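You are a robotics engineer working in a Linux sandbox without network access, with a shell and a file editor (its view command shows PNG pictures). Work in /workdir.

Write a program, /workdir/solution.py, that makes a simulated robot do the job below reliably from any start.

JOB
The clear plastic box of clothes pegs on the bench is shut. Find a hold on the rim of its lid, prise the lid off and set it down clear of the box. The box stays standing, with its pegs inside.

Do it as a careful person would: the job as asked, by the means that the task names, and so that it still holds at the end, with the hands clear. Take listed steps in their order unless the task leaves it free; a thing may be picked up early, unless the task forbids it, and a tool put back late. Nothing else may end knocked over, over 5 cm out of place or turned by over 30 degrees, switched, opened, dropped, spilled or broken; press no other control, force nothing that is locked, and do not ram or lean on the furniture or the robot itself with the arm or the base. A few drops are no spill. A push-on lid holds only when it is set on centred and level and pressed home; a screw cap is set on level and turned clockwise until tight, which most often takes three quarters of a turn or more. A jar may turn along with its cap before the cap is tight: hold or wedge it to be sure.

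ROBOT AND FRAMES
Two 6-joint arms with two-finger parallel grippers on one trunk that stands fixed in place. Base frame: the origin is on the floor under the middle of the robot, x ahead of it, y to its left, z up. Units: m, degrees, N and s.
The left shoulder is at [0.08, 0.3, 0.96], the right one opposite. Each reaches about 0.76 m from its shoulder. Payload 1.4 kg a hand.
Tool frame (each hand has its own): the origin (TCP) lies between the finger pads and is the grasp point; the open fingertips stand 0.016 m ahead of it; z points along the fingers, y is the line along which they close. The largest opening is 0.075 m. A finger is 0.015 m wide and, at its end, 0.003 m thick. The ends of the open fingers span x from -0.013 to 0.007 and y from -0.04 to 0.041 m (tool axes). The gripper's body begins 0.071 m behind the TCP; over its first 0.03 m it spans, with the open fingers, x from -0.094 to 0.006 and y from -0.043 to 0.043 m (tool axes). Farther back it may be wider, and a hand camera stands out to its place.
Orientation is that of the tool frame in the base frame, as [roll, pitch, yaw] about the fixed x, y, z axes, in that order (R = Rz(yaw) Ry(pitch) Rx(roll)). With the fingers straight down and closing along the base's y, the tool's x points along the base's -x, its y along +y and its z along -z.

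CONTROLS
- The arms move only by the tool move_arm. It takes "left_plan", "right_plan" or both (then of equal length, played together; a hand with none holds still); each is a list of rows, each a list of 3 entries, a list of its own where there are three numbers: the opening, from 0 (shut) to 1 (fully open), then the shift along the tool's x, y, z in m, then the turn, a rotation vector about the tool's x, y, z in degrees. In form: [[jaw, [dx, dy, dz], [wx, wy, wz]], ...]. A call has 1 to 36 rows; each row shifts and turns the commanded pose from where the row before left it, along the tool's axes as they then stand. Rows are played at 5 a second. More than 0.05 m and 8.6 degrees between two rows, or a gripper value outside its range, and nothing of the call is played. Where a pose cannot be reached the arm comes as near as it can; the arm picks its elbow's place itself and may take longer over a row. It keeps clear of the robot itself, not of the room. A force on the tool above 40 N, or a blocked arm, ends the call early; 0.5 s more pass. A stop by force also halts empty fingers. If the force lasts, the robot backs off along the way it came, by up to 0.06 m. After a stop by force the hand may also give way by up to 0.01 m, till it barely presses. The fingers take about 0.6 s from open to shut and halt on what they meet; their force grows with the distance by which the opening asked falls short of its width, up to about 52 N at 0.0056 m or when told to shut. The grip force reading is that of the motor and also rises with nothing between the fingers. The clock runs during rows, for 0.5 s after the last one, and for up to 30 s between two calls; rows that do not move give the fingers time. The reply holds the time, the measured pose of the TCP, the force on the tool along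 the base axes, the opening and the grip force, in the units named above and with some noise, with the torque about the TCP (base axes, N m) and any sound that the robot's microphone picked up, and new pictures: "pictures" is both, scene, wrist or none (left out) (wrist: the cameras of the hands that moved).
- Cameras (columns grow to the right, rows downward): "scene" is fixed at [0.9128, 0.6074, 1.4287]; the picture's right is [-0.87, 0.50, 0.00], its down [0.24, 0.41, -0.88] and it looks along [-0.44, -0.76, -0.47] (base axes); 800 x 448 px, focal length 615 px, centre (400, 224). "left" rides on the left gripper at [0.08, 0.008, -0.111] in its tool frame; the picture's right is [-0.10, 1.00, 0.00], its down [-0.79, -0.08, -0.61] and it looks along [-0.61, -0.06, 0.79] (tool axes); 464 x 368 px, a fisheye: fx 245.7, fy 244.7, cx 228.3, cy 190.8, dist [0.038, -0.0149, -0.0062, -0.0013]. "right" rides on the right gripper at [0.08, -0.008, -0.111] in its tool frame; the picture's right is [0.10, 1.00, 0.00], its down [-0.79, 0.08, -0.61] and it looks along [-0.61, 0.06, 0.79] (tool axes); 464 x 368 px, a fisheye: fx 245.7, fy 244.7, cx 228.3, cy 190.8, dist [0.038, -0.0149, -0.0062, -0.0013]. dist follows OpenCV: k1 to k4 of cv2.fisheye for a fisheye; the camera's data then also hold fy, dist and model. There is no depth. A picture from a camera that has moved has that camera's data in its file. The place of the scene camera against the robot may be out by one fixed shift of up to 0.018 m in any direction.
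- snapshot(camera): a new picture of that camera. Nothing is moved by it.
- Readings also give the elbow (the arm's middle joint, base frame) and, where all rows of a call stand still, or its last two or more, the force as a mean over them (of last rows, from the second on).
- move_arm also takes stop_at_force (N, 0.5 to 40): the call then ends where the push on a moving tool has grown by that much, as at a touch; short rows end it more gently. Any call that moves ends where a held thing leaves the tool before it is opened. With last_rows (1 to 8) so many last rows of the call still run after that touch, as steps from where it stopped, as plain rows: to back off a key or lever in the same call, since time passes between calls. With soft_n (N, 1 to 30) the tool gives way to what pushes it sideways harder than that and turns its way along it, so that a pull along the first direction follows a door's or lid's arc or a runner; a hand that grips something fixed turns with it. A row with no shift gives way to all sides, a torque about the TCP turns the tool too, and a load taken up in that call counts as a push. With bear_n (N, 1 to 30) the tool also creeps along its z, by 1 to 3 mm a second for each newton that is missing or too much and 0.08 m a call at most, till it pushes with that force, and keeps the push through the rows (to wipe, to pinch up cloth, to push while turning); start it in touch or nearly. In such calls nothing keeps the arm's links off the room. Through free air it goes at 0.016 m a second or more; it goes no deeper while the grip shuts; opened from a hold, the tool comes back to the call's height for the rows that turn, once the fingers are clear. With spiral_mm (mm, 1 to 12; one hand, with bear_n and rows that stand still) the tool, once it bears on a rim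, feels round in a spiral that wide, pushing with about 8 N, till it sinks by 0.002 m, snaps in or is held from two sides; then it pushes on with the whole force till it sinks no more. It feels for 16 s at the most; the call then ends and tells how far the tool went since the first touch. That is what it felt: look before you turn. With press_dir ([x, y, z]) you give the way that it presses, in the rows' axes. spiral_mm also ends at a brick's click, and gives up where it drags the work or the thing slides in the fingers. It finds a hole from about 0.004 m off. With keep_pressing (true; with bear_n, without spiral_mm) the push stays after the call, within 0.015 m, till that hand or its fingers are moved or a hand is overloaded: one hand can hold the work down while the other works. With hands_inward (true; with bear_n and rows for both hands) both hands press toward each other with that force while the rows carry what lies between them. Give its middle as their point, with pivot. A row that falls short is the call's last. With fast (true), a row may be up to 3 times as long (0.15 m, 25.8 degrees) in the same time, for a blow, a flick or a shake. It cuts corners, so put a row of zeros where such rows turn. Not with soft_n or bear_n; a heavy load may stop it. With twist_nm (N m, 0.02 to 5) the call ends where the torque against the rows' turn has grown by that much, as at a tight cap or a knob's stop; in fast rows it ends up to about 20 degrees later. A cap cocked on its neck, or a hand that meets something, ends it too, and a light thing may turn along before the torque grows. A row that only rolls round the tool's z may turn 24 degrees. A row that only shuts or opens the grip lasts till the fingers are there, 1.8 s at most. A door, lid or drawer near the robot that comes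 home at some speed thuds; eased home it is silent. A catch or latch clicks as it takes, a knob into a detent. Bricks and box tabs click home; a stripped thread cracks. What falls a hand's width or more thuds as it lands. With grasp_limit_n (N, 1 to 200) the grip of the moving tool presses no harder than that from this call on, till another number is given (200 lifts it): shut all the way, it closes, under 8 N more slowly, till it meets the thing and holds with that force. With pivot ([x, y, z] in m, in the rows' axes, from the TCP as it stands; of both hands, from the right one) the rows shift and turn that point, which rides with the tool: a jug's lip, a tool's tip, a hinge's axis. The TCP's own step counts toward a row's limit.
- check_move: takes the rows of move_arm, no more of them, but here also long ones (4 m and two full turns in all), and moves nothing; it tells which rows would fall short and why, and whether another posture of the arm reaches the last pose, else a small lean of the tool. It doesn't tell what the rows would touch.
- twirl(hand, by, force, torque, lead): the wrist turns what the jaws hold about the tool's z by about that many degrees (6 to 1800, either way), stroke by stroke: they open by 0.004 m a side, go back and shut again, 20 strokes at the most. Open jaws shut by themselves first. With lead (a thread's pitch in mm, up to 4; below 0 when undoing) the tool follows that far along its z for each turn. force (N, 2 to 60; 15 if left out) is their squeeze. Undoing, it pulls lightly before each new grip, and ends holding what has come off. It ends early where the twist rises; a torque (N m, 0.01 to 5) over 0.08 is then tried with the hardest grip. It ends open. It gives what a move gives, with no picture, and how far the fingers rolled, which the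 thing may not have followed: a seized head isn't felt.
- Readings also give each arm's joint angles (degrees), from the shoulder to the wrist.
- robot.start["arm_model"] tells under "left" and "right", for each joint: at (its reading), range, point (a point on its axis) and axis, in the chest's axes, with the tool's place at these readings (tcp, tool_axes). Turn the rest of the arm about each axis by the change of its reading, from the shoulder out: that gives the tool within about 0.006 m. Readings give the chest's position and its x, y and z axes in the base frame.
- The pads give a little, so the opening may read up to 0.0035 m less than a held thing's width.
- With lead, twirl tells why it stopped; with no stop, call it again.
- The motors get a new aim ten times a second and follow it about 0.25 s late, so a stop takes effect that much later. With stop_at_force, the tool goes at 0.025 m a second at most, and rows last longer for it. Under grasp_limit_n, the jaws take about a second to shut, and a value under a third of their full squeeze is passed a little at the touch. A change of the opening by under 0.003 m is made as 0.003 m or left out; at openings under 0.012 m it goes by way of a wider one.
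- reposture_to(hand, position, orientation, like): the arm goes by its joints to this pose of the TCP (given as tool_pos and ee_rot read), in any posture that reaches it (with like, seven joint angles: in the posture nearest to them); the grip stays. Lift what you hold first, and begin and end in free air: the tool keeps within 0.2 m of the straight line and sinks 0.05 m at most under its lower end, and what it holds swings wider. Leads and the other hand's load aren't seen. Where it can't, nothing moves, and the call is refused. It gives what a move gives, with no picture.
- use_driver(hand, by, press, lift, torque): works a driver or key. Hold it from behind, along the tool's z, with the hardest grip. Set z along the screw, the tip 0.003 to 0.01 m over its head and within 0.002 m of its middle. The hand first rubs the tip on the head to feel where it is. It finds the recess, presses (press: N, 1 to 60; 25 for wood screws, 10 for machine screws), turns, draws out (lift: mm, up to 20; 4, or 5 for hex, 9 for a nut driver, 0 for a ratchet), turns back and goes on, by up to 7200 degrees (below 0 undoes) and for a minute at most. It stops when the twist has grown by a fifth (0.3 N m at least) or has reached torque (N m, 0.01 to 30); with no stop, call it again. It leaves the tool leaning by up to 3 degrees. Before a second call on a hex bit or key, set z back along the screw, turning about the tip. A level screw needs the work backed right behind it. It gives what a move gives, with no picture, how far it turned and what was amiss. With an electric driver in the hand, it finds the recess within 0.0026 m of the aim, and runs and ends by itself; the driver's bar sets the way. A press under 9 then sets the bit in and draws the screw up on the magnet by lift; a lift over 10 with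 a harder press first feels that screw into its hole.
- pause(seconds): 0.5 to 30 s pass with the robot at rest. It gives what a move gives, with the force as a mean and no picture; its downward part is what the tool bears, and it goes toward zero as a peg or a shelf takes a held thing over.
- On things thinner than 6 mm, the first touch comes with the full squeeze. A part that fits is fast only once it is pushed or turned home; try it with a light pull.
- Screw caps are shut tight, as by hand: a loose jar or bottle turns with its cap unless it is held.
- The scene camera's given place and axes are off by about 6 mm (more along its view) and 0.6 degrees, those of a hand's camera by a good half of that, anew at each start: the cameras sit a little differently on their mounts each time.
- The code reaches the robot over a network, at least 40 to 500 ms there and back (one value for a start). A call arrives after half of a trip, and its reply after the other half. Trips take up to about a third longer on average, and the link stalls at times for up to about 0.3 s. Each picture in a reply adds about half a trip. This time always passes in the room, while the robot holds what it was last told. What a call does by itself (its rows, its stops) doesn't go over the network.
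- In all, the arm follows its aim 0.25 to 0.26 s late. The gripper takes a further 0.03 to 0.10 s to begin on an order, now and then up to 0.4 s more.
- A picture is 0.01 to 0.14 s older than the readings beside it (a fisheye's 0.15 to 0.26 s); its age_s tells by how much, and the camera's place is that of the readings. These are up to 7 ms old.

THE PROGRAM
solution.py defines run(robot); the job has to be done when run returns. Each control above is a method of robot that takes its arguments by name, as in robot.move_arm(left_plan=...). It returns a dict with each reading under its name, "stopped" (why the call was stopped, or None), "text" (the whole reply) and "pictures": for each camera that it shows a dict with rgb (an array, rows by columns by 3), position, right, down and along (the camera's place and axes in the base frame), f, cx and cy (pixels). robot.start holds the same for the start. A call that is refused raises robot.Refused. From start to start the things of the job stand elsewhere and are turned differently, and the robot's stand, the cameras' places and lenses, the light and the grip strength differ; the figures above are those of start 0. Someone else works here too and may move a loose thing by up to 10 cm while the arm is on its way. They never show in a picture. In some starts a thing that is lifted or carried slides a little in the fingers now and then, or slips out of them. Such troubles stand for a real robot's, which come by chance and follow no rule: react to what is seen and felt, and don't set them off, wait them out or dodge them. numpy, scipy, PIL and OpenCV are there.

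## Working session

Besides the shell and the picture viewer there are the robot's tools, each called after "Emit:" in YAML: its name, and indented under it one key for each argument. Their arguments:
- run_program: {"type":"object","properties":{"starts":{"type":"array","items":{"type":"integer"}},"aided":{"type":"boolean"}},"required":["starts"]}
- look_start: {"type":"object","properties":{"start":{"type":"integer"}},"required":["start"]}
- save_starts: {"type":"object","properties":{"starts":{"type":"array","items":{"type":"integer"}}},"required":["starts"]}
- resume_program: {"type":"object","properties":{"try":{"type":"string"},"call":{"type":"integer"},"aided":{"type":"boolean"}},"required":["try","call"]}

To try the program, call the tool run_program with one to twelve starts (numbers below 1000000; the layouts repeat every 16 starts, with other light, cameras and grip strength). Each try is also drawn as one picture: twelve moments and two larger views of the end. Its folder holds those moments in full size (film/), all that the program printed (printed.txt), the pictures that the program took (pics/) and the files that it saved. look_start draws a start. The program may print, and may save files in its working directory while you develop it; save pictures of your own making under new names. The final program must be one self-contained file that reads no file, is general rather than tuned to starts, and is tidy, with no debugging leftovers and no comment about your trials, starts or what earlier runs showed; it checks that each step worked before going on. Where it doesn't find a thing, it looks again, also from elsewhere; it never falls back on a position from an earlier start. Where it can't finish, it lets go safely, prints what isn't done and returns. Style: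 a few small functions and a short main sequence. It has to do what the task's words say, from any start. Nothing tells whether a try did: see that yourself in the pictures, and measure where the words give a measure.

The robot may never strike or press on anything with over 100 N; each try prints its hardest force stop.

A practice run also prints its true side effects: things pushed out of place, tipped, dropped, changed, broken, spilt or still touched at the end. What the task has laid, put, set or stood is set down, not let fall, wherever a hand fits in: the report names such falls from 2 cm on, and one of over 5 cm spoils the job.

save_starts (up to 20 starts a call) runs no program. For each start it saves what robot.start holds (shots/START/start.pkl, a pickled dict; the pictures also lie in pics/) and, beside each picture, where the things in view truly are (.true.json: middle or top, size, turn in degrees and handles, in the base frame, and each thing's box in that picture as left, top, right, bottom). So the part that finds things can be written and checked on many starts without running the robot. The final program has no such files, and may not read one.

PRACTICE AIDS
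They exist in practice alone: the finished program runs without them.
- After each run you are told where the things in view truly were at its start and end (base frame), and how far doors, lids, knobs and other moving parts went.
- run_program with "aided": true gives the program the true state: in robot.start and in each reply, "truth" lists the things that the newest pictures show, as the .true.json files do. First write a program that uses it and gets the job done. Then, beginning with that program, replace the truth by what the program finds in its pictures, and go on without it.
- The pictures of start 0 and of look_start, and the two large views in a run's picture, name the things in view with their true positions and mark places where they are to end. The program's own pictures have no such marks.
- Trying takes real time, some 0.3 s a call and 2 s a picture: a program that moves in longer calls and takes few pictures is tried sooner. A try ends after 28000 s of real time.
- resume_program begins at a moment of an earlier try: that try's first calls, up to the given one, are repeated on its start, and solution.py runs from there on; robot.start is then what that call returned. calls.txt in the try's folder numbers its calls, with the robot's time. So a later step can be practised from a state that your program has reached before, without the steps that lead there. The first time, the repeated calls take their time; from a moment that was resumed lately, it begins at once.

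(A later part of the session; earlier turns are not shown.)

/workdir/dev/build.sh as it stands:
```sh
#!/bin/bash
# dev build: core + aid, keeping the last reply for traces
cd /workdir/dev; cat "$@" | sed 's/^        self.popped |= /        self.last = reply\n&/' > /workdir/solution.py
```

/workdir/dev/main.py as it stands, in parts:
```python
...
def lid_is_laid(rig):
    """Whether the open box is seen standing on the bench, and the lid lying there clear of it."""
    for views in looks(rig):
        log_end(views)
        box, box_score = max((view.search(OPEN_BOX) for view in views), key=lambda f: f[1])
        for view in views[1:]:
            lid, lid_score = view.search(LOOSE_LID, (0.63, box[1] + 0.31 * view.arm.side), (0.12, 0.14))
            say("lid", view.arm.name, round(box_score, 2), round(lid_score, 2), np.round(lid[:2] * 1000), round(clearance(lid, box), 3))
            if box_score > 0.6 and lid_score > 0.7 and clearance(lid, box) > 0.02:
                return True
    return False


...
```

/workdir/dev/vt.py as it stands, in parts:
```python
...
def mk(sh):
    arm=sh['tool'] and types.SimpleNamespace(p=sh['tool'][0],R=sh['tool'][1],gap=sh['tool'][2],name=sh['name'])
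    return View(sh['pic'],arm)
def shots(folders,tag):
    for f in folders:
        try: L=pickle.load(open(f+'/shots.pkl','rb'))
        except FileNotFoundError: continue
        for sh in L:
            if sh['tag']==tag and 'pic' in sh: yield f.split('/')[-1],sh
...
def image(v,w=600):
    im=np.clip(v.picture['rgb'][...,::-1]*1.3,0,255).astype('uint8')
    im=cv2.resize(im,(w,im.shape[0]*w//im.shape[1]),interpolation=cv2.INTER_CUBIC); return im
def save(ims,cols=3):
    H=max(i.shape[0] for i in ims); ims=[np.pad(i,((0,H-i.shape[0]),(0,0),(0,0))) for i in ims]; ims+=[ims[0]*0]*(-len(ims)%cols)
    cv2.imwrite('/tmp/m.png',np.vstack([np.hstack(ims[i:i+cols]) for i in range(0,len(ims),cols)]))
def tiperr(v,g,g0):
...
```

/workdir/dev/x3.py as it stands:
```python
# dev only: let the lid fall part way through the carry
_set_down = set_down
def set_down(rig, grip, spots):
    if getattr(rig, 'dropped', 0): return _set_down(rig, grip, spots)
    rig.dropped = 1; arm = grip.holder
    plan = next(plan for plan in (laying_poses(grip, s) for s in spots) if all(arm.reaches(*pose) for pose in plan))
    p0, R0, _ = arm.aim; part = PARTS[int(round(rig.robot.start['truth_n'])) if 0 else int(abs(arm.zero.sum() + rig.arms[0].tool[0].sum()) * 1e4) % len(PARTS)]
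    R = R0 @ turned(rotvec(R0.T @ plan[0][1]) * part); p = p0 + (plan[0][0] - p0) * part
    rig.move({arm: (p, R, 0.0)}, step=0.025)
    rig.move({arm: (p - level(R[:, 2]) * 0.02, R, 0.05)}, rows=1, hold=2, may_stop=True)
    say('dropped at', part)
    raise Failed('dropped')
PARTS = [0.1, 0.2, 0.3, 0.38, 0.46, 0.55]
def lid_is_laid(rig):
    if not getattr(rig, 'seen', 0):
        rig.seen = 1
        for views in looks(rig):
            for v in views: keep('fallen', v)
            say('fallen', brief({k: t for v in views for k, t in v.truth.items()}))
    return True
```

Emit:
run_program:
  starts: [0,2,4,9,13,15,17,22]
  aided: true

```text
start 0: the program ran to its end; ended at 69 s after 48 calls; force stops 0; side effects: none; picture: runs/031_start0/film.png
truly, at the start (base frame, m): storage box middle [0.609, -0.072, 0.897], turned 122.0 degrees; peg jaw middle [0.591, -0.144, 0.844], turned to -0.0 degrees (shut 0.0, open 14.0); clothes peg middle [0.591, -0.137, 0.844], turned -145.0 degrees; peg jaw middle [0.583, -0.12, 0.844], turned to -0.0 degrees (shut 0.0, open 14.0); clothes peg middle [0.584, -0.113, 0.844], turned -147.0 degrees; peg jaw middle [0.568, -0.101, 0.844], turned to -0.0 degrees (shut 0.0, open 14.0); clothes peg middle [0.569, -0.094, 0.844], turned -149.0 degrees; peg jaw middle [0.552, -0.082, 0.844], turned to -0.0 degrees (shut 0.0, open 14.0); clothes peg middle [0.554, -0.075, 0.844], turned -151.0 degrees; peg jaw middle [0.545, -0.059, 0.844], turned to -0.0 degrees (shut 0.0, open 14.0); clothes peg middle [0.546, -0.052, 0.844], turned -153.0 degrees; storage box lid middle [0.609, -0.072, 0.96], turned 122.0 degrees; peg jaw middle [0.674, -0.092, 0.844], turned to -0.0 degrees (shut 0.0, open 14.0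); peg jaw middle [0.659, -0.074, 0.844], turned to -0.0 degrees (shut 0.0, open 14.0); clothes peg middle [0.675, -0.086, 0.844], turned -152.0 degrees; clothes peg middle [0.66, -0.067, 0.844], turned -145.0 degrees
truly, at the end (base frame, m): storage box middle [0.609, -0.085, 0.897], turned 110.0 degrees; storage box lid middle [0.54, 0.113, 0.842], turned 138.0 degrees; clothes peg middle [0.578, -0.143, 0.844], turned -158.0 degrees; peg jaw middle [0.576, -0.15, 0.844], turned to -0.0 degrees (shut 0.0, open 14.0); peg jaw middle [0.574, -0.125, 0.844], turned to -0.0 degrees (shut 0.0, open 14.0); clothes peg middle [0.576, -0.118, 0.844], turned -160.0 degrees; peg jaw middle [0.563, -0.103, 0.844], turned to -0.0 degrees (shut 0.0, open 14.0); clothes peg middle [0.565, -0.096, 0.844], turned -162.0 degrees; peg jaw middle [0.552, -0.081, 0.844], turned to -0.0 degrees (shut 0.0, open 14.0); clothes peg middle [0.555, -0.074, 0.844], turned -164.0 degrees; peg jaw middle [0.55, -0.056, 0.844], turned to -0.0 degrees (shut 0.0, open 14.0); clothes peg middle [0.553, -0.049, 0.844], turned -166.0 degrees; peg jaw middle [0.659, -0.095, 0.844], turned to -0.0 degrees (shut 0.0, open 14.0); peg jaw middle [0.648, -0.074, 0.844], turned to -0.0 degrees (shut 0.0, open 14.0); clothes peg middle [0.661, -0.089, 0.844], turned -157.0 degrees; peg jaw middle [0.669, -0.117, 0.844], turned to -0.0 degrees (shut 0.0, open 14.0)
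truly, parts that move: peg jaw turns from 0 (shut) to 14 (open) degrees: -0 at the start, -0 to -0 on the way, -0 at the end; peg jaw turns from 0 (shut) to 14 (open) degrees: -0 at the start, -0 to -0 on the way, -0 at the end; peg jaw turns from 0 (shut) to 14 (open) degrees: -0 at the start, -0 to -0 on the way, -0 at the end; peg jaw turns from 0 (shut) to 14 (open) degrees: -0 at the start, -0 to -0 on the way, -0 at the end; peg jaw turns from 0 (shut) to 14 (open) degrees: -0 at the start, -0 to -0 on the way, -0 at the end; peg jaw turns from 0 (shut) to 14 (open) degrees: -0 at the start, -0 to -0 on the way, -0 at the end; peg jaw turns from 0 (shut) to 14 (open) degrees: -0 at the start, -0 to -0 on the way, -0 at the end; peg jaw turns from 0 (shut) to 14 (open) degrees: -0 at the start, -0 to -0 on the way, -0 at the end
Letting go: dropped.
Done: the lid lies on the bench, clear of the box.

start 2: the program ran to its end; ended at 72 s after 46 calls; force stops 0; side effects: none; picture: runs/031_start2/film.png
truly, at the start (base frame, m): storage box middle [0.59, 0.149, 0.897], turned 104.0 degrees; clothes peg middle [0.537, 0.188, 0.844], turned -171.0 degrees; peg jaw middle [0.533, 0.181, 0.844], turned to -0.0 degrees (shut 0.0, open 14.0); clothes peg middle [0.536, 0.163, 0.844], turned -169.0 degrees; peg jaw middle [0.533, 0.157, 0.844], turned to -0.0 degrees (shut 0.0, open 14.0); clothes peg middle [0.545, 0.14, 0.844], turned -167.0 degrees; peg jaw middle [0.542, 0.134, 0.844], turned to -0.0 degrees (shut 0.0, open 14.0); clothes peg middle [0.554, 0.118, 0.844], turned -165.0 degrees; clothes peg middle [0.623, 0.209, 0.844], turned -169.0 degrees; peg jaw middle [0.551, 0.111, 0.844], turned to -0.0 degrees (shut 0.0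, open 14.0); peg jaw middle [0.619, 0.203, 0.844], turned to -0.0 degrees (shut 0.0, open 14.0); storage box lid middle [0.59, 0.149, 0.96], turned 104.0 degrees; clothes peg middle [0.553, 0.093, 0.844], turned -163.0 degrees; clothes peg middle [0.632, 0.186, 0.844], turned -167.0 degrees; peg jaw middle [0.628, 0.18, 0.844], turned to -0.0 degrees (shut 0.0, open 14.0); peg jaw middle [0.551, 0.086, 0.844], turned to -0.0 degrees (shut 0.0, open 14.0)
truly, at the end (base frame, m): storage box middle [0.587, 0.152, 0.897], turned 106.0 degrees; storage box lid middle [0.613, 0.13, 0.964], turned 97.0 degrees; clothes peg middle [0.532, 0.191, 0.844], turned -170.0 degrees; peg jaw middle [0.529, 0.184, 0.844], turned to -0.0 degrees (shut 0.0, open 14.0); clothes peg middle [0.533, 0.165, 0.844], turned -167.0 degrees; peg jaw middle [0.529, 0.159, 0.844], turned to -0.0 degrees (shut 0.0, open 14.0); clothes peg middle [0.543, 0.143, 0.844], turned -165.0 degrees; peg jaw middle [0.54, 0.136, 0.844], turned to -0.0 degrees (shut 0.0, open 14.0); clothes peg middle [0.551, 0.121, 0.844], turned -163.0 degrees; peg jaw middle [0.549, 0.114, 0.844], turned to -0.0 degrees (shut 0.0, open 14.0); clothes peg middle [0.552, 0.096, 0.844], turned -161.0 degrees; peg jaw middle [0.55, 0.09, 0.844], turned to -0.0 degrees (shut 0.0, open 14.0); clothes peg middle [0.618, 0.214, 0.844], turned -168.0 degrees; peg jaw middle [0.614, 0.208, 0.844], turned to -0.0 degrees (shut 0.0, open 14.0); clothes peg middle [0.627, 0.191, 0.844], turned -165.0 degrees; peg jaw middle [0.624, 0.185, 0.844], turned to -0.0 degrees (shut 0.0, open 14.0)
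truly, parts that move: peg jaw turns from 0 (shut) to 14 (open) degrees: -0 at the start, -0 to -0 on the way, -0 at the end; peg jaw turns from 0 (shut) to 14 (open) degrees: -0 at the start, -0 to -0 on the way, -0 at the end; peg jaw turns from 0 (shut) to 14 (open) degrees: -0 at the start, -0 to -0 on the way, -0 at the end; peg jaw turns from 0 (shut) to 14 (open) degrees: -0 at the start, -0 to -0 on the way, -0 at the end; peg jaw turns from 0 (shut) to 14 (open) degrees: -0 at the start, -0 to -0 on the way, -0 at the end; peg jaw turns from 0 (shut) to 14 (open) degrees: -0 at the start, -0 to -0 on the way, -0 at the end; peg jaw turns from 0 (shut) to 14 (open) degrees: -0 at the start, -0 to -0 on the way, -0 at the end; peg jaw turns from 0 (shut) to 14 (open) degrees: -0 at the start, -0 to -0 on the way, -0 at the end
Letting go: dropped.
Done: the lid lies on the bench, clear of the box.

start 4: the program ran to its end; ended at 62 s after 48 calls; force stops 0; side effects: none; picture: runs/031_start4/film.png
truly, at the start (base frame, m): storage box middle [0.586, -0.089, 0.897], turned 112.0 degrees; peg jaw middle [0.556, -0.157, 0.844], turned to -0.0 degrees (shut 0.0, open 14.0); clothes peg middle [0.558, -0.15, 0.844], turned -155.0 degrees; peg jaw middle [0.552, -0.132, 0.844], turned to -0.0 degrees (shut 0.0, open 14.0); clothes peg middle [0.554, -0.125, 0.844], turned -157.0 degrees; peg jaw middle [0.54, -0.111, 0.844], turned to -0.0 degrees (shut 0.0, open 14.0); clothes peg middle [0.543, -0.104, 0.844], turned -159.0 degrees; peg jaw middle [0.528, -0.09, 0.844], turned to -0.0 degrees (shut 0.0, open 14.0); clothes peg middle [0.531, -0.083, 0.844], turned -161.0 degrees; peg jaw middle [0.525, -0.065, 0.844], turned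 to -0.0 degrees (shut 0.0, open 14.0); clothes peg middle [0.528, -0.058, 0.844], turned -163.0 degrees; storage box lid middle [0.586, -0.089, 0.96], turned 112.0 degrees; peg jaw middle [0.646, -0.12, 0.844], turned to -0.0 degrees (shut 0.0, open 14.0); clothes peg middle [0.649, -0.113, 0.844], turned -161.0 degrees; peg jaw middle [0.635, -0.099, 0.844], turned to -0.0 degrees (shut 0.0, open 14.0); clothes peg middle [0.637, -0.092, 0.844], turned -154.0 degrees
truly, at the end (base frame, m): storage box middle [0.585, -0.09, 0.897], turned 105.0 degrees; storage box lid middle [0.539, 0.028, 0.91], turned 105.0 degrees; peg jaw middle [0.546, -0.153, 0.844], turned to -0.0 degrees (shut 0.0, open 14.0); clothes peg middle [0.549, -0.147, 0.844], turned -162.0 degrees; peg jaw middle [0.546, -0.128, 0.844], turned to -0.0 degrees (shut 0.0, open 14.0); clothes peg middle [0.548, -0.122, 0.844], turned -164.0 degrees; peg jaw middle [0.537, -0.105, 0.844], turned to -0.0 degrees (shut 0.0, open 14.0); clothes peg middle [0.54, -0.099, 0.844], turned -165.0 degrees; peg jaw middle [0.527, -0.083, 0.844], turned to -0.0 degrees (shut 0.0, open 14.0); clothes peg middle [0.531, -0.076, 0.844], turned -168.0 degrees; peg jaw middle [0.526, -0.057, 0.844], turned to -0.0 degrees (shut 0.0, open 14.0); clothes peg middle [0.53, -0.051, 0.844], turned -169.0 degrees; peg jaw middle [0.643, -0.127, 0.844], turned to -0.0 degrees (shut 0.0, open 14.0); peg jaw middle [0.634, -0.105, 0.844], turned to -0.0 degrees (shut 0.0, open 14.0); clothes peg middle [0.646, -0.121, 0.844], turned -168.0 degrees; clothes peg middle [0.636, -0.098, 0.844], turned -161.0 degrees
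truly, parts that move: peg jaw turns from 0 (shut) to 14 (open) degrees: -0 at the start, -0 to -0 on the way, -0 at the end; peg jaw turns from 0 (shut) to 14 (open) degrees: -0 at the start, -0 to -0 on the way, -0 at the end; peg jaw turns from 0 (shut) to 14 (open) degrees: -0 at the start, -0 to -0 on the way, -0 at the end; peg jaw turns from 0 (shut) to 14 (open) degrees: -0 at the start, -0 to -0 on the way, -0 at the end; peg jaw turns from 0 (shut) to 14 (open) degrees: -0 at the start, -0 to -0 on the way, -0 at the end; peg jaw turns from 0 (shut) to 14 (open) degrees: -0 at the start, -0 to -0 on the way, -0 at the end; peg jaw turns from 0 (shut) to 14 (open) degrees: -0 at the start, -0 to -0 on the way, -0 at the end; peg jaw turns from 0 (shut) to 14 (open) degrees: -0 at the start, -0 to -0 on the way, -0 at the end
Letting go: dropped.
Done: the lid lies on the bench, clear of the box.

start 9: the program ran to its end; ended at 71 s after 48 calls; force stops 0; side effects: none; picture: runs/031_start9/film.png
truly, at the start (base frame, m): storage box middle [0.583, 0.19, 0.897], turned -33.0 degrees; peg jaw middle [0.516, 0.181, 0.844], turned to -0.0 degrees (shut 0.0, open 14.0); clothes peg middle [0.517, 0.174, 0.844], turned 53.0 degrees; peg jaw middle [0.569, 0.263, 0.844], turned to -0.0 degrees (shut 0.0, open 14.0); clothes peg middle [0.572, 0.256, 0.844], turned 60.0 degrees; peg jaw middle [0.537, 0.17, 0.844], turned to -0.0 degrees (shut 0.0, open 14.0); clothes peg middle [0.539, 0.164, 0.844], turned 60.0 degrees; peg jaw middle [0.586, 0.245, 0.844], turned to -0.0 degrees (shut 0.0, open 14.0); clothes peg middle [0.588, 0.238, 0.844], turned 58.0 degrees; peg jaw middle [0.559, 0.16, 0.844], turned to -0.0 degrees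 (shut 0.0, open 14.0); clothes peg middle [0.561, 0.153, 0.844], turned 58.0 degrees; peg jaw middle [0.608, 0.234, 0.844], turned to -0.0 degrees (shut 0.0, open 14.0); storage box lid middle [0.583, 0.19, 0.96], turned -33.0 degrees; clothes peg middle [0.61, 0.227, 0.844], turned 56.0 degrees; peg jaw middle [0.576, 0.142, 0.844], turned to -0.0 degrees (shut 0.0, open 14.0); peg jaw middle [0.63, 0.223, 0.844], turned to -0.0 degrees (shut 0.0, open 14.0)
truly, at the end (base frame, m): storage box middle [0.589, 0.181, 0.897], turned -44.0 degrees; storage box lid middle [0.536, 0.368, 0.906], turned 23.0 degrees; peg jaw middle [0.521, 0.184, 0.844], turned to -0.0 degrees (shut 0.0, open 14.0); clothes peg middle [0.521, 0.177, 0.844], turned 43.0 degrees; peg jaw middle [0.54, 0.17, 0.844], turned to -0.0 degrees (shut 0.0, open 14.0); clothes peg middle [0.541, 0.163, 0.844], turned 50.0 degrees; peg jaw middle [0.559, 0.155, 0.844], turned to -0.0 degrees (shut 0.0, open 14.0); clothes peg middle [0.56, 0.148, 0.844], turned 48.0 degrees; peg jaw middle [0.589, 0.255, 0.844], turned to -0.0 degrees (shut 0.0, open 14.0); clothes peg middle [0.59, 0.248, 0.844], turned 49.0 degrees; peg jaw middle [0.573, 0.134, 0.844], turned to -0.0 degrees (shut 0.0, open 14.0); peg jaw middle [0.602, 0.234, 0.844], turned to -0.0 degrees (shut 0.0, open 14.0); clothes peg middle [0.574, 0.127, 0.844], turned 46.0 degrees; clothes peg middle [0.603, 0.227, 0.844], turned 47.0 degrees; peg jaw middle [0.622, 0.219, 0.844], turned to -0.0 degrees (shut 0.0, open 14.0); peg jaw middle [0.593, 0.119, 0.844], turned to -0.0 degrees (shut 0.0, open 14.0)
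truly, parts that move: peg jaw turns from 0 (shut) to 14 (open) degrees: -0 at the start, -0 to -0 on the way, -0 at the end; peg jaw turns from 0 (shut) to 14 (open) degrees: -0 at the start, -0 to -0 on the way, -0 at the end; peg jaw turns from 0 (shut) to 14 (open) degrees: -0 at the start, -0 to -0 on the way, -0 at the end; peg jaw turns from 0 (shut) to 14 (open) degrees: -0 at the start, -0 to -0 on the way, -0 at the end; peg jaw turns from 0 (shut) to 14 (open) degrees: -0 at the start, -0 to -0 on the way, -0 at the end; peg jaw turns from 0 (shut) to 14 (open) degrees: -0 at the start, -0 to -0 on the way, -0 at the end; peg jaw turns from 0 (shut) to 14 (open) degrees: -0 at the start, -0 to -0 on the way, -0 at the end; peg jaw turns from 0 (shut) to 14 (open) degrees: -0 at the start, -0 to -0 on the way, -0 at the end
Letting go: dropped.
Done: the lid lies on the bench, clear of the box.

start 13: the program ran to its end; ended at 62 s after 46 calls; force stops 0; side effects: none; picture: runs/031_start13/film.png
truly, at the start (base frame, m): storage box middle [0.597, 0.148, 0.897], turned 178.0 degrees; clothes peg middle [0.549, 0.196, 0.844], turned -95.0 degrees; peg jaw middle [0.554, 0.191, 0.844], turned to -0.0 degrees (shut 0.0, open 14.0); clothes peg middle [0.573, 0.198, 0.844], turned -93.0 degrees; peg jaw middle [0.578, 0.193, 0.844], turned to -0.0 degrees (shut 0.0, open 14.0); clothes peg middle [0.597, 0.191, 0.844], turned -91.0 degrees; peg jaw middle [0.602, 0.187, 0.844], turned to -0.0 degrees (shut 0.0, open 14.0); clothes peg middle [0.545, 0.108, 0.844], turned -97.0 degrees; clothes peg middle [0.621, 0.193, 0.844], turned -89.0 degrees; peg jaw middle [0.55, 0.102, 0.844], turned to -0.0 degrees (shut 0.0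, open 14.0); peg jaw middle [0.627, 0.189, 0.844], turned to -0.0 degrees (shut 0.0, open 14.0); storage box lid middle [0.597, 0.148, 0.96], turned 178.0 degrees; clothes peg middle [0.569, 0.1, 0.844], turned -95.0 degrees; clothes peg middle [0.645, 0.195, 0.844], turned -96.0 degrees; peg jaw middle [0.574, 0.095, 0.844], turned to -0.0 degrees (shut 0.0, open 14.0); peg jaw middle [0.65, 0.19, 0.844], turned to -0.0 degrees (shut 0.0, open 14.0)
truly, at the end (base frame, m): storage box middle [0.595, 0.138, 0.897], turned -178.0 degrees; clothes peg middle [0.542, 0.183, 0.844], turned -91.0 degrees; peg jaw middle [0.547, 0.178, 0.844], turned to -0.0 degrees (shut 0.0, open 14.0); clothes peg middle [0.566, 0.187, 0.844], turned -88.0 degrees; peg jaw middle [0.572, 0.182, 0.844], turned to -0.0 degrees (shut 0.0, open 14.0); storage box lid middle [0.569, -0.02, 0.919], turned 178.0 degrees; clothes peg middle [0.591, 0.181, 0.844], turned -86.0 degrees; clothes peg middle [0.545, 0.094, 0.844], turned -93.0 degrees; peg jaw middle [0.596, 0.177, 0.844], turned to -0.0 degrees (shut 0.0, open 14.0); peg jaw middle [0.55, 0.089, 0.844], turned to -0.0 degrees (shut 0.0, open 14.0); clothes peg middle [0.615, 0.185, 0.844], turned -84.0 degrees; clothes peg middle [0.569, 0.088, 0.844], turned -91.0 degrees; peg jaw middle [0.621, 0.181, 0.844], turned to -0.0 degrees (shut 0.0, open 14.0); peg jaw middle [0.575, 0.084, 0.844], turned to -0.0 degrees (shut 0.0, open 14.0); clothes peg middle [0.594, 0.092, 0.844], turned -89.0 degrees; clothes peg middle [0.639, 0.189, 0.844], turned -91.0 degrees
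truly, parts that move: peg jaw turns from 0 (shut) to 14 (open) degrees: -0 at the start, -0 to -0 on the way, -0 at the end; peg jaw turns from 0 (shut) to 14 (open) degrees: -0 at the start, -0 to -0 on the way, -0 at the end; peg jaw turns from 0 (shut) to 14 (open) degrees: -0 at the start, -0 to -0 on the way, -0 at the end; peg jaw turns from 0 (shut) to 14 (open) degrees: -0 at the start, -0 to -0 on the way, -0 at the end; peg jaw turns from 0 (shut) to 14 (open) degrees: -0 at the start, -0 to -0 on the way, -0 at the end; peg jaw turns from 0 (shut) to 14 (open) degrees: -0 at the start, -0 to -0 on the way, -0 at the end; peg jaw turns from 0 (shut) to 14 (open) degrees: -0 at the start, -0 to -0 on the way, -0 at the end; peg jaw turns from 0 (shut) to 14 (open) degrees: -0 at the start, -0 to -0 on the way, -0 at the end
Letting go: dropped.
Done: the lid lies on the bench, clear of the box.

start 15: the program ran to its end; ended at 67 s after 46 calls; force stops 0; side effects: none; picture: runs/031_start15/film.png
truly, at the start (base frame, m): storage box middle [0.56, 0.026, 0.897], turned 0.0 degrees; peg jaw middle [0.509, 0.079, 0.844], turned to -0.0 degrees (shut 0.0, open 14.0); clothes peg middle [0.514, 0.075, 0.844], turned 93.0 degrees; peg jaw middle [0.533, 0.073, 0.844], turned to -0.0 degrees (shut 0.0, open 14.0); clothes peg middle [0.538, 0.069, 0.844], turned 91.0 degrees; peg jaw middle [0.557, 0.076, 0.844], turned to -0.0 degrees (shut 0.0, open 14.0); clothes peg middle [0.562, 0.072, 0.844], turned 89.0 degrees; peg jaw middle [0.581, 0.079, 0.844], turned to -0.0 degrees (shut 0.0, open 14.0); clothes peg middle [0.586, 0.075, 0.844], turned 87.0 degrees; peg jaw middle [0.508, -0.018, 0.844], turned to -0.0 degrees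 (shut 0.0, open 14.0); clothes peg middle [0.514, -0.023, 0.844], turned 87.0 degrees; peg jaw middle [0.605, 0.073, 0.844], turned to -0.0 degrees (shut 0.0, open 14.0); clothes peg middle [0.61, 0.068, 0.844], turned 85.0 degrees; peg jaw middle [0.532, -0.016, 0.844], turned to -0.0 degrees (shut 0.0, open 14.0); clothes peg middle [0.538, -0.02, 0.844], turned 93.0 degrees; storage box lid middle [0.56, 0.026, 0.96], turned 0.0 degrees
truly, at the end (base frame, m): storage box middle [0.554, 0.028, 0.897], turned 2.0 degrees; storage box lid middle [0.579, 0.002, 0.964], turned 4.0 degrees; peg jaw middle [0.501, 0.079, 0.844], turned to -0.0 degrees (shut 0.0, open 14.0); clothes peg middle [0.507, 0.075, 0.844], turned 95.0 degrees; peg jaw middle [0.525, 0.074, 0.844], turned to -0.0 degrees (shut 0.0, open 14.0); clothes peg middle [0.531, 0.07, 0.844], turned 93.0 degrees; peg jaw middle [0.549, 0.078, 0.844], turned to -0.0 degrees (shut 0.0, open 14.0); clothes peg middle [0.555, 0.074, 0.844], turned 91.0 degrees; peg jaw middle [0.505, -0.019, 0.844], turned to -0.0 degrees (shut 0.0, open 14.0); peg jaw middle [0.573, 0.082, 0.844], turned to -0.0 degrees (shut 0.0, open 14.0); clothes peg middle [0.51, -0.024, 0.844], turned 89.0 degrees; clothes peg middle [0.579, 0.078, 0.844], turned 89.0 degrees; peg jaw middle [0.528, -0.016, 0.844], turned to -0.0 degrees (shut 0.0, open 14.0); clothes peg middle [0.534, -0.02, 0.844], turned 95.0 degrees; peg jaw middle [0.598, 0.077, 0.844], turned to -0.0 degrees (shut 0.0, open 14.0); clothes peg middle [0.603, 0.072, 0.844], turned 87.0 degrees
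truly, parts that move: peg jaw turns from 0 (shut) to 14 (open) degrees: -0 at the start, -0 to -0 on the way, -0 at the end; peg jaw turns from 0 (shut) to 14 (open) degrees: -0 at the start, -0 to -0 on the way, -0 at the end; peg jaw turns from 0 (shut) to 14 (open) degrees: -0 at the start, -0 to -0 on the way, -0 at the end; peg jaw turns from 0 (shut) to 14 (open) degrees: -0 at the start, -0 to -0 on the way, -0 at the end; peg jaw turns from 0 (shut) to 14 (open) degrees: -0 at the start, -0 to -0 on the way, -0 at the end; peg jaw turns from 0 (shut) to 14 (open) degrees: -0 at the start, -0 to -0 on the way, -0 at the end; peg jaw turns from 0 (shut) to 14 (open) degrees: -0 at the start, -0 to -0 on the way, -0 at the end; peg jaw turns from 0 (shut) to 14 (open) degrees: -0 at the start, -0 to -0 on the way, -0 at the end
Letting go: dropped.
Done: the lid lies on the bench, clear of the box.

start 17: the program ran to its end; ended at 60 s after 45 calls; force stops 0; side effects: none; picture: runs/031_start17/film.png
truly, at the start (base frame, m): storage box middle [0.616, 0.006, 0.897], turned -15.0 degrees; peg jaw middle [0.58, 0.071, 0.844], turned to -0.0 degrees (shut 0.0, open 14.0); clothes peg middle [0.585, 0.065, 0.844], turned 78.0 degrees; peg jaw middle [0.602, 0.059, 0.844], turned to -0.0 degrees (shut 0.0, open 14.0); peg jaw middle [0.555, -0.023, 0.844], turned to -0.0 degrees (shut 0.0, open 14.0); clothes peg middle [0.558, -0.029, 0.844], turned 72.0 degrees; clothes peg middle [0.606, 0.053, 0.844], turned 76.0 degrees; peg jaw middle [0.578, -0.027, 0.844], turned to -0.0 degrees (shut 0.0, open 14.0); clothes peg middle [0.583, -0.033, 0.844], turned 78.0 degrees; peg jaw middle [0.626, 0.055, 0.844], turned to -0.0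 degrees (shut 0.0, open 14.0); peg jaw middle [0.602, -0.03, 0.844], turned to -0.0 degrees (shut 0.0, open 14.0); clothes peg middle [0.63, 0.05, 0.844], turned 74.0 degrees; clothes peg middle [0.607, -0.036, 0.844], turned 76.0 degrees; peg jaw middle [0.624, -0.042, 0.844], turned to -0.0 degrees (shut 0.0, open 14.0); clothes peg middle [0.628, -0.048, 0.844], turned 74.0 degrees; peg jaw middle [0.65, 0.052, 0.844], turned to -0.0 degrees (shut 0.0, open 14.0)
truly, at the end (base frame, m): storage box middle [0.618, 0.007, 0.897], turned -10.0 degrees; peg jaw middle [0.578, 0.07, 0.844], turned to -0.0 degrees (shut 0.0, open 14.0); clothes peg middle [0.583, 0.065, 0.844], turned 82.0 degrees; peg jaw middle [0.601, 0.06, 0.844], turned to -0.0 degrees (shut 0.0, open 14.0); clothes peg middle [0.605, 0.054, 0.844], turned 80.0 degrees; peg jaw middle [0.559, -0.027, 0.844], turned to -0.0 degrees (shut 0.0, open 14.0); clothes peg middle [0.564, -0.033, 0.844], turned 76.0 degrees; peg jaw middle [0.625, 0.058, 0.844], turned to -0.0 degrees (shut 0.0, open 14.0); clothes peg middle [0.629, 0.053, 0.844], turned 78.0 degrees; peg jaw middle [0.583, -0.029, 0.844], turned to -0.0 degrees (shut 0.0, open 14.0); clothes peg middle [0.588, -0.034, 0.844], turned 83.0 degrees; peg jaw middle [0.649, 0.057, 0.844], turned to -0.0 degrees (shut 0.0, open 14.0); peg jaw middle [0.608, -0.03, 0.844], turned to -0.0 degrees (shut 0.0, open 14.0); clothes peg middle [0.654, 0.051, 0.844], turned 76.0 degrees; clothes peg middle [0.612, -0.036, 0.844], turned 81.0 degrees
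truly, parts that move: peg jaw turns from 0 (shut) to 14 (open) degrees: -0 at the start, -0 to -0 on the way, -0 at the end; peg jaw turns from 0 (shut) to 14 (open) degrees: -0 at the start, -0 to -0 on the way, -0 at the end; peg jaw turns from 0 (shut) to 14 (open) degrees: -0 at the start, -0 to -0 on the way, -0 at the end; peg jaw turns from 0 (shut) to 14 (open) degrees: -0 at the start, -0 to -0 on the way, -0 at the end; peg jaw turns from 0 (shut) to 14 (open) degrees: -0 at the start, -0 to -0 on the way, -0 at the end; peg jaw turns from 0 (shut) to 14 (open) degrees: -0 at the start, -0 to -0 on the way, -0 at the end; peg jaw turns from 0 (shut) to 14 (open) degrees: -0 at the start, -0 to -0 on the way, -0 at the end; peg jaw turns from 0 (shut) to 14 (open) degrees: -0 at the start, -0 to -0 on the way, -0 at the end
Letting go: dropped.
Done: the lid lies on the bench, clear of the box.

start 22: the program ran to its end; ended at 62 s after 46 calls; force stops 0; side effects: none; picture: runs/031_start22/film.png
truly, at the start (base frame, m): storage box middle [0.601, -0.016, 0.897], turned -70.0 degrees; clothes peg middle [0.575, -0.079, 0.844], turned 18.0 degrees; peg jaw middle [0.578, -0.073, 0.844], turned to -0.0 degrees (shut 0.0, open 14.0); clothes peg middle [0.564, -0.057, 0.844], turned 20.0 degrees; peg jaw middle [0.566, -0.051, 0.844], turned to -0.0 degrees (shut 0.0, open 14.0); peg jaw middle [0.542, 0.017, 0.844], turned to -0.0 degrees (shut 0.0, open 14.0); clothes peg middle [0.561, -0.033, 0.844], turned 22.0 degrees; clothes peg middle [0.539, 0.01, 0.844], turned 17.0 degrees; peg jaw middle [0.563, -0.026, 0.844], turned to -0.0 degrees (shut 0.0, open 14.0); clothes peg middle [0.55, -0.011, 0.844], turned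 24.0 degrees; peg jaw middle [0.552, -0.004, 0.844], turned to -0.0 degrees (shut 0.0, open 14.0); peg jaw middle [0.633, 0.051, 0.844], turned to -0.0 degrees (shut 0.0, open 14.0); clothes peg middle [0.631, 0.044, 0.844], turned 23.0 degrees; storage box lid middle [0.601, -0.016, 0.96], turned -70.0 degrees; peg jaw middle [0.636, 0.026, 0.844], turned to -0.0 degrees (shut 0.0, open 14.0); clothes peg middle [0.634, 0.019, 0.844], turned 21.0 degrees
truly, at the end (base frame, m): storage box middle [0.602, -0.022, 0.897], turned -75.0 degrees; storage box lid middle [0.611, 0.038, 0.963], turned -62.0 degrees; clothes peg middle [0.571, -0.083, 0.844], turned 13.0 degrees; peg jaw middle [0.574, -0.077, 0.844], turned to -0.0 degrees (shut 0.0, open 14.0); clothes peg middle [0.562, -0.06, 0.844], turned 15.0 degrees; peg jaw middle [0.565, -0.054, 0.844], turned to -0.0 degrees (shut 0.0, open 14.0); peg jaw middle [0.546, 0.016, 0.844], turned to -0.0 degrees (shut 0.0, open 14.0); clothes peg middle [0.561, -0.036, 0.844], turned 17.0 degrees; peg jaw middle [0.564, -0.029, 0.844], turned to -0.0 degrees (shut 0.0, open 14.0); clothes peg middle [0.542, 0.01, 0.844], turned 12.0 degrees; clothes peg middle [0.552, -0.013, 0.844], turned 19.0 degrees; peg jaw middle [0.554, -0.006, 0.844], turned to -0.0 degrees (shut 0.0, open 14.0)
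truly, parts that move: peg jaw turns from 0 (shut) to 14 (open) degrees: -0 at the start, -0 to -0 on the way, -0 at the end; peg jaw turns from 0 (shut) to 14 (open) degrees: -0 at the start, -0 to -0 on the way, -0 at the end; peg jaw turns from 0 (shut) to 14 (open) degrees: -0 at the start, -0 to -0 on the way, -0 at the end; peg jaw turns from 0 (shut) to 14 (open) degrees: -0 at the start, -0 to -0 on the way, -0 at the end; peg jaw turns from 0 (shut) to 14 (open) degrees: -0 at the start, -0 to -0 on the way, -0 at the end; peg jaw turns from 0 (shut) to 14 (open) degrees: -0 at the start, -0 to -0 on the way, -0 at the end; peg jaw turns from 0 (shut) to 14 (open) degrees: -0 at the start, -0 to -0 on the way, -0 at the end; peg jaw turns from 0 (shut) to 14 (open) degrees: -0 at the start, -0 to -0 on the way, -0 at the end
Letting go: dropped.
Done: the lid lies on the bench, clear of the box.
```

```bash
cd /workdir; for d in runs/031_*; do echo $d; grep -E 'dropped at|^fallen|^pinched|FAILED' $d/say.txt; done
cat > dev/t14.py <<'E'
from vt import *
import sys
fs=sorted(glob.glob('runs/031_*'))
ims=[]
for f in fs:
    L=[sh for _,sh in shots([f],'fallen')]
    for sh in L[:3]:
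        im=image(mk(sh),420 if sh['name']!='scene' else 595); 
        cv2.putText(im,f.split('_')[1]+' '+sh['name'],(5,15),0,0.5,(0,255,255),1)
        ims.append(im[:333])
rows=[np.hstack(ims[i:i+3]) for i in range(0,len(ims),3)]
cv2.imwrite('/tmp/m.png',np.vstack(rows[:4])); cv2.imwrite('/tmp/m2.png',np.vstack(rows[4:]))
E
python3 dev/t14.py
```

```text
runs/031_start0
pinched gap 12.8 off [ 17. -18.  12.] box [622, -90, 897] 119 t0 lid [622, -90, 960] 119 t0 
dropped at 0.55
FAILED dropped
fallen box [609, -85, 897] 110 t0 lid [540, 113, 842] 138 t0
fallen box [609, -85, 897] 110 t0 lid [540, 113, 842] 138 t0
runs/031_start13
pinched gap 12.8 off [ 4. 21. -1.] box [599, 158, 897] 178 t0 lid [599, 158, 960] 178 t0 
dropped at 0.3
FAILED dropped
fallen box [595, 138, 897] -178 t0 lid [569, -20, 919] 178 t42
fallen box [595, 138, 897] -178 t0 lid [569, -20, 919] 178 t42
runs/031_start15
pinched gap 12.9 off [ 2. 20. -1.] box [561, 44, 897] 0 t0 lid [561, 44, 960] 0 t0 
dropped at 0.1
FAILED dropped
fallen box [554, 28, 897] 2 t0 lid [579, 2, 964] 4 t3
fallen box [554, 28, 897] 2 t0 lid [579, 2, 964] 4 t3
runs/031_start17
pinched gap 12.6 off [ 9. 19.  2.] box [623, 26, 898] -14 t1 lid [623, 26, 961] -14 t1 
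dropped at 0.38
FAILED dropped
fallen box [618, 7, 897] -10 t0
fallen box [618, 7, 897] -10 t0
runs/031_start2
pinched gap 12.8 off [-4. 17.  4.] box [587, 164, 897] 105 t0 lid [587, 164, 960] 105 t0 
dropped at 0.1
FAILED dropped
fallen box [587, 152, 897] 106 t0 lid [613, 130, 964] 97 t4
fallen box [587, 152, 897] 106 t0 lid [613, 130, 964] 97 t4
runs/031_start22
pinched gap 12.8 off [ 10. -21.   4.] box [612, -39, 898] -72 t1 lid [611, -39, 961] -72 t1 
dropped at 0.2
FAILED dropped
fallen box [602, -22, 897] -75 t0 lid [611, 38, 963] -62 t4
fallen box [602, -22, 897] -75 t0 lid [611, 38, 963] -62 t4
runs/031_start4
pinched gap 12.8 off [ 10. -20.   9.] box [594, -105, 899] 110 t1 lid [593, -106, 962] 110 t1 
dropped at 0.3
FAILED dropped
fallen box [585, -90, 897] 105 t0 lid [539, 28, 910] 105 t50
fallen box [585, -90, 897] 105 t0 lid [539, 28, 910] 105 t50
runs/031_start9
pinched gap 12.7 off [ 20. -10.   3.] box [600, 180, 897] -34 t0 lid [600, 180, 960] -34 t0 
dropped at 0.55
FAILED dropped
fallen box [589, 181, 897] -44 t0 lid [536, 368, 906] 23 t33
fallen box [589, 181, 897] -44 t0 lid [536, 368, 906] 23 t33
```

View /tmp/m.png

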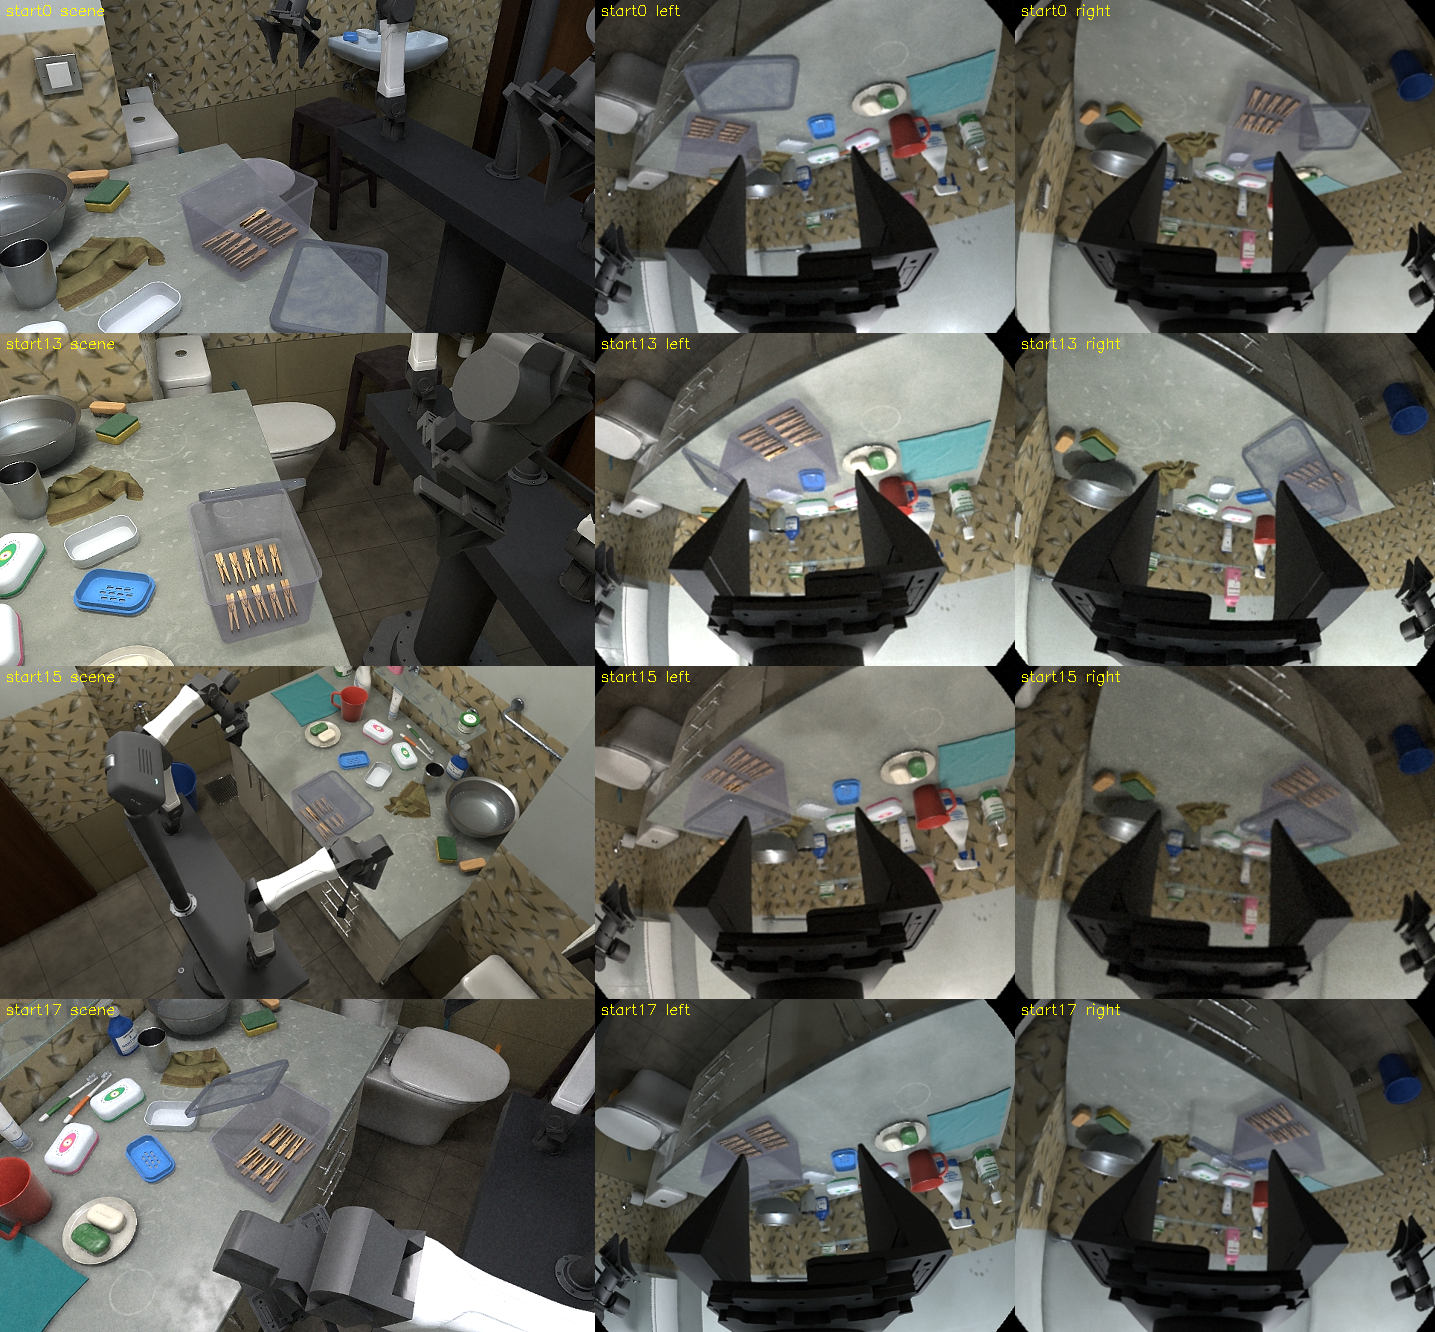

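View /tmp/m2.png

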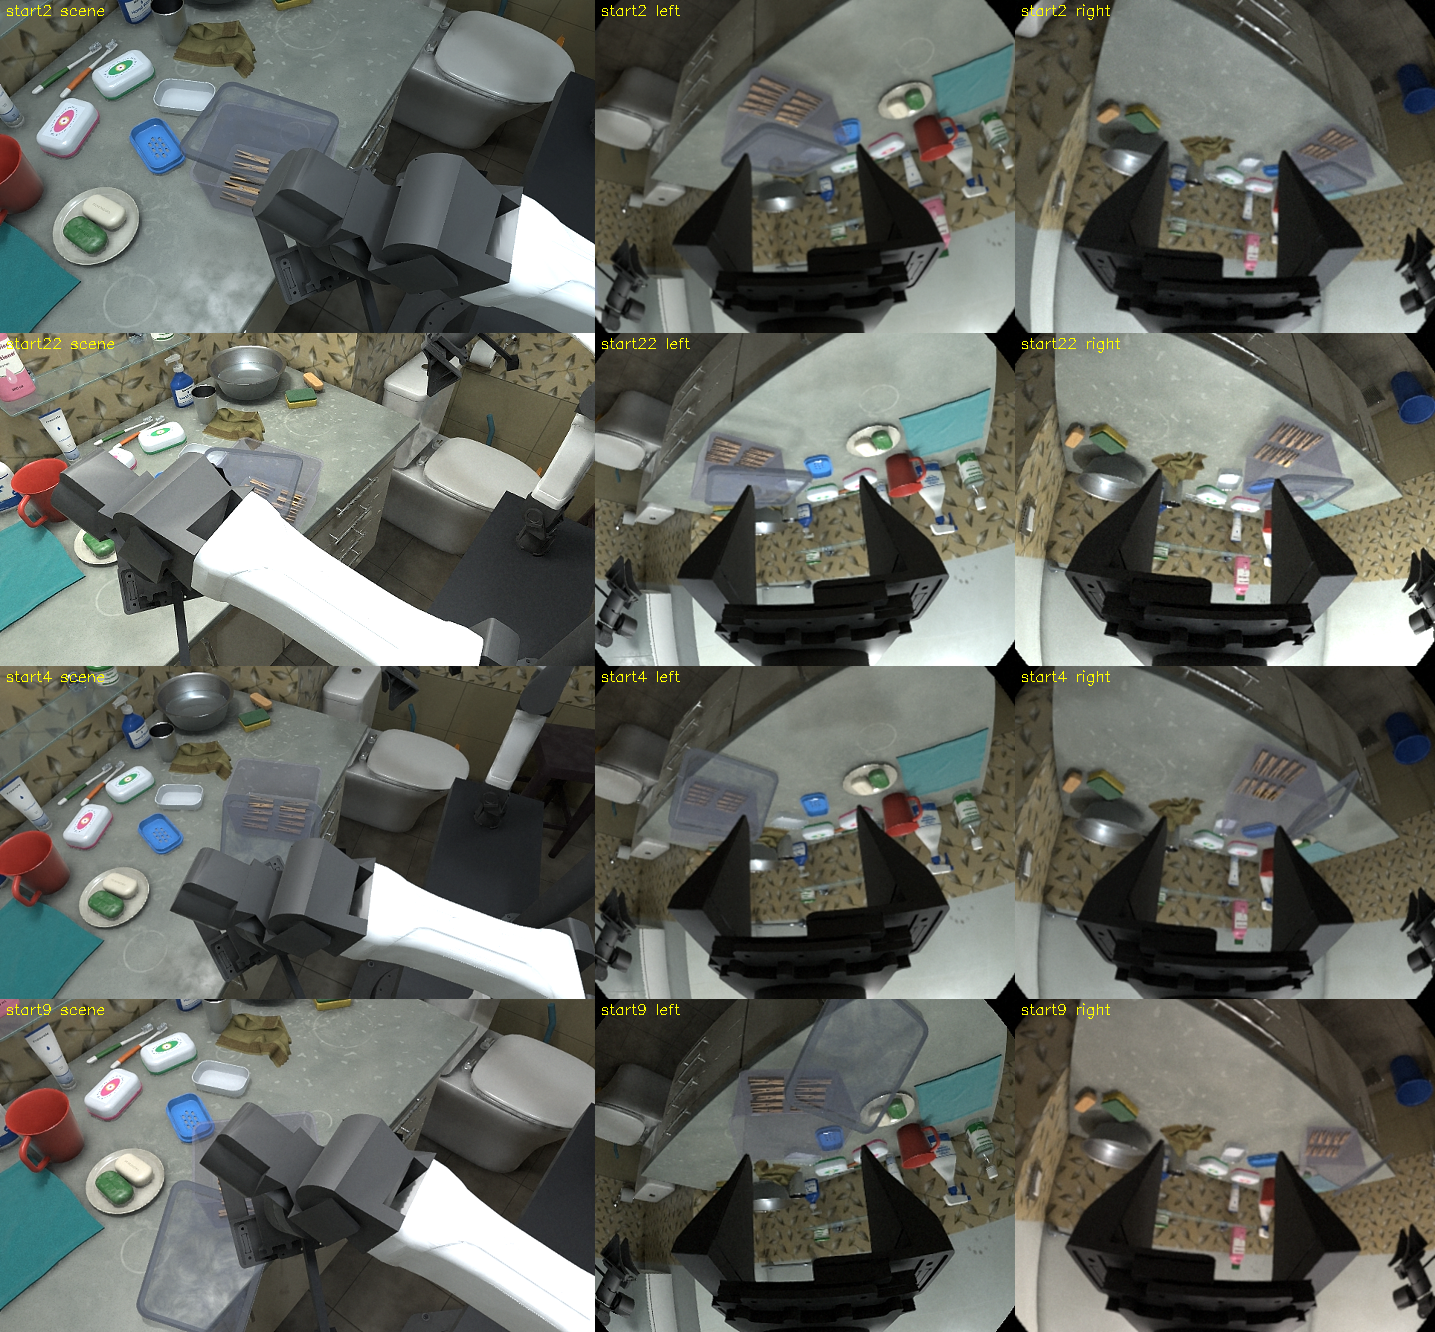

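```bash
cd /workdir && sed -i 's/lid_score > 0.7 and/lid_score > 0.76 and/' dev/main.py && dev/build.sh main.py aid.py && tail -3 solution.py
```

```text
def _like2(self, other, g):
    r = _like(self, other, g); keep('lifted', other); say('likeness', round(r, 2)); return r
View.likeness = _like2
```

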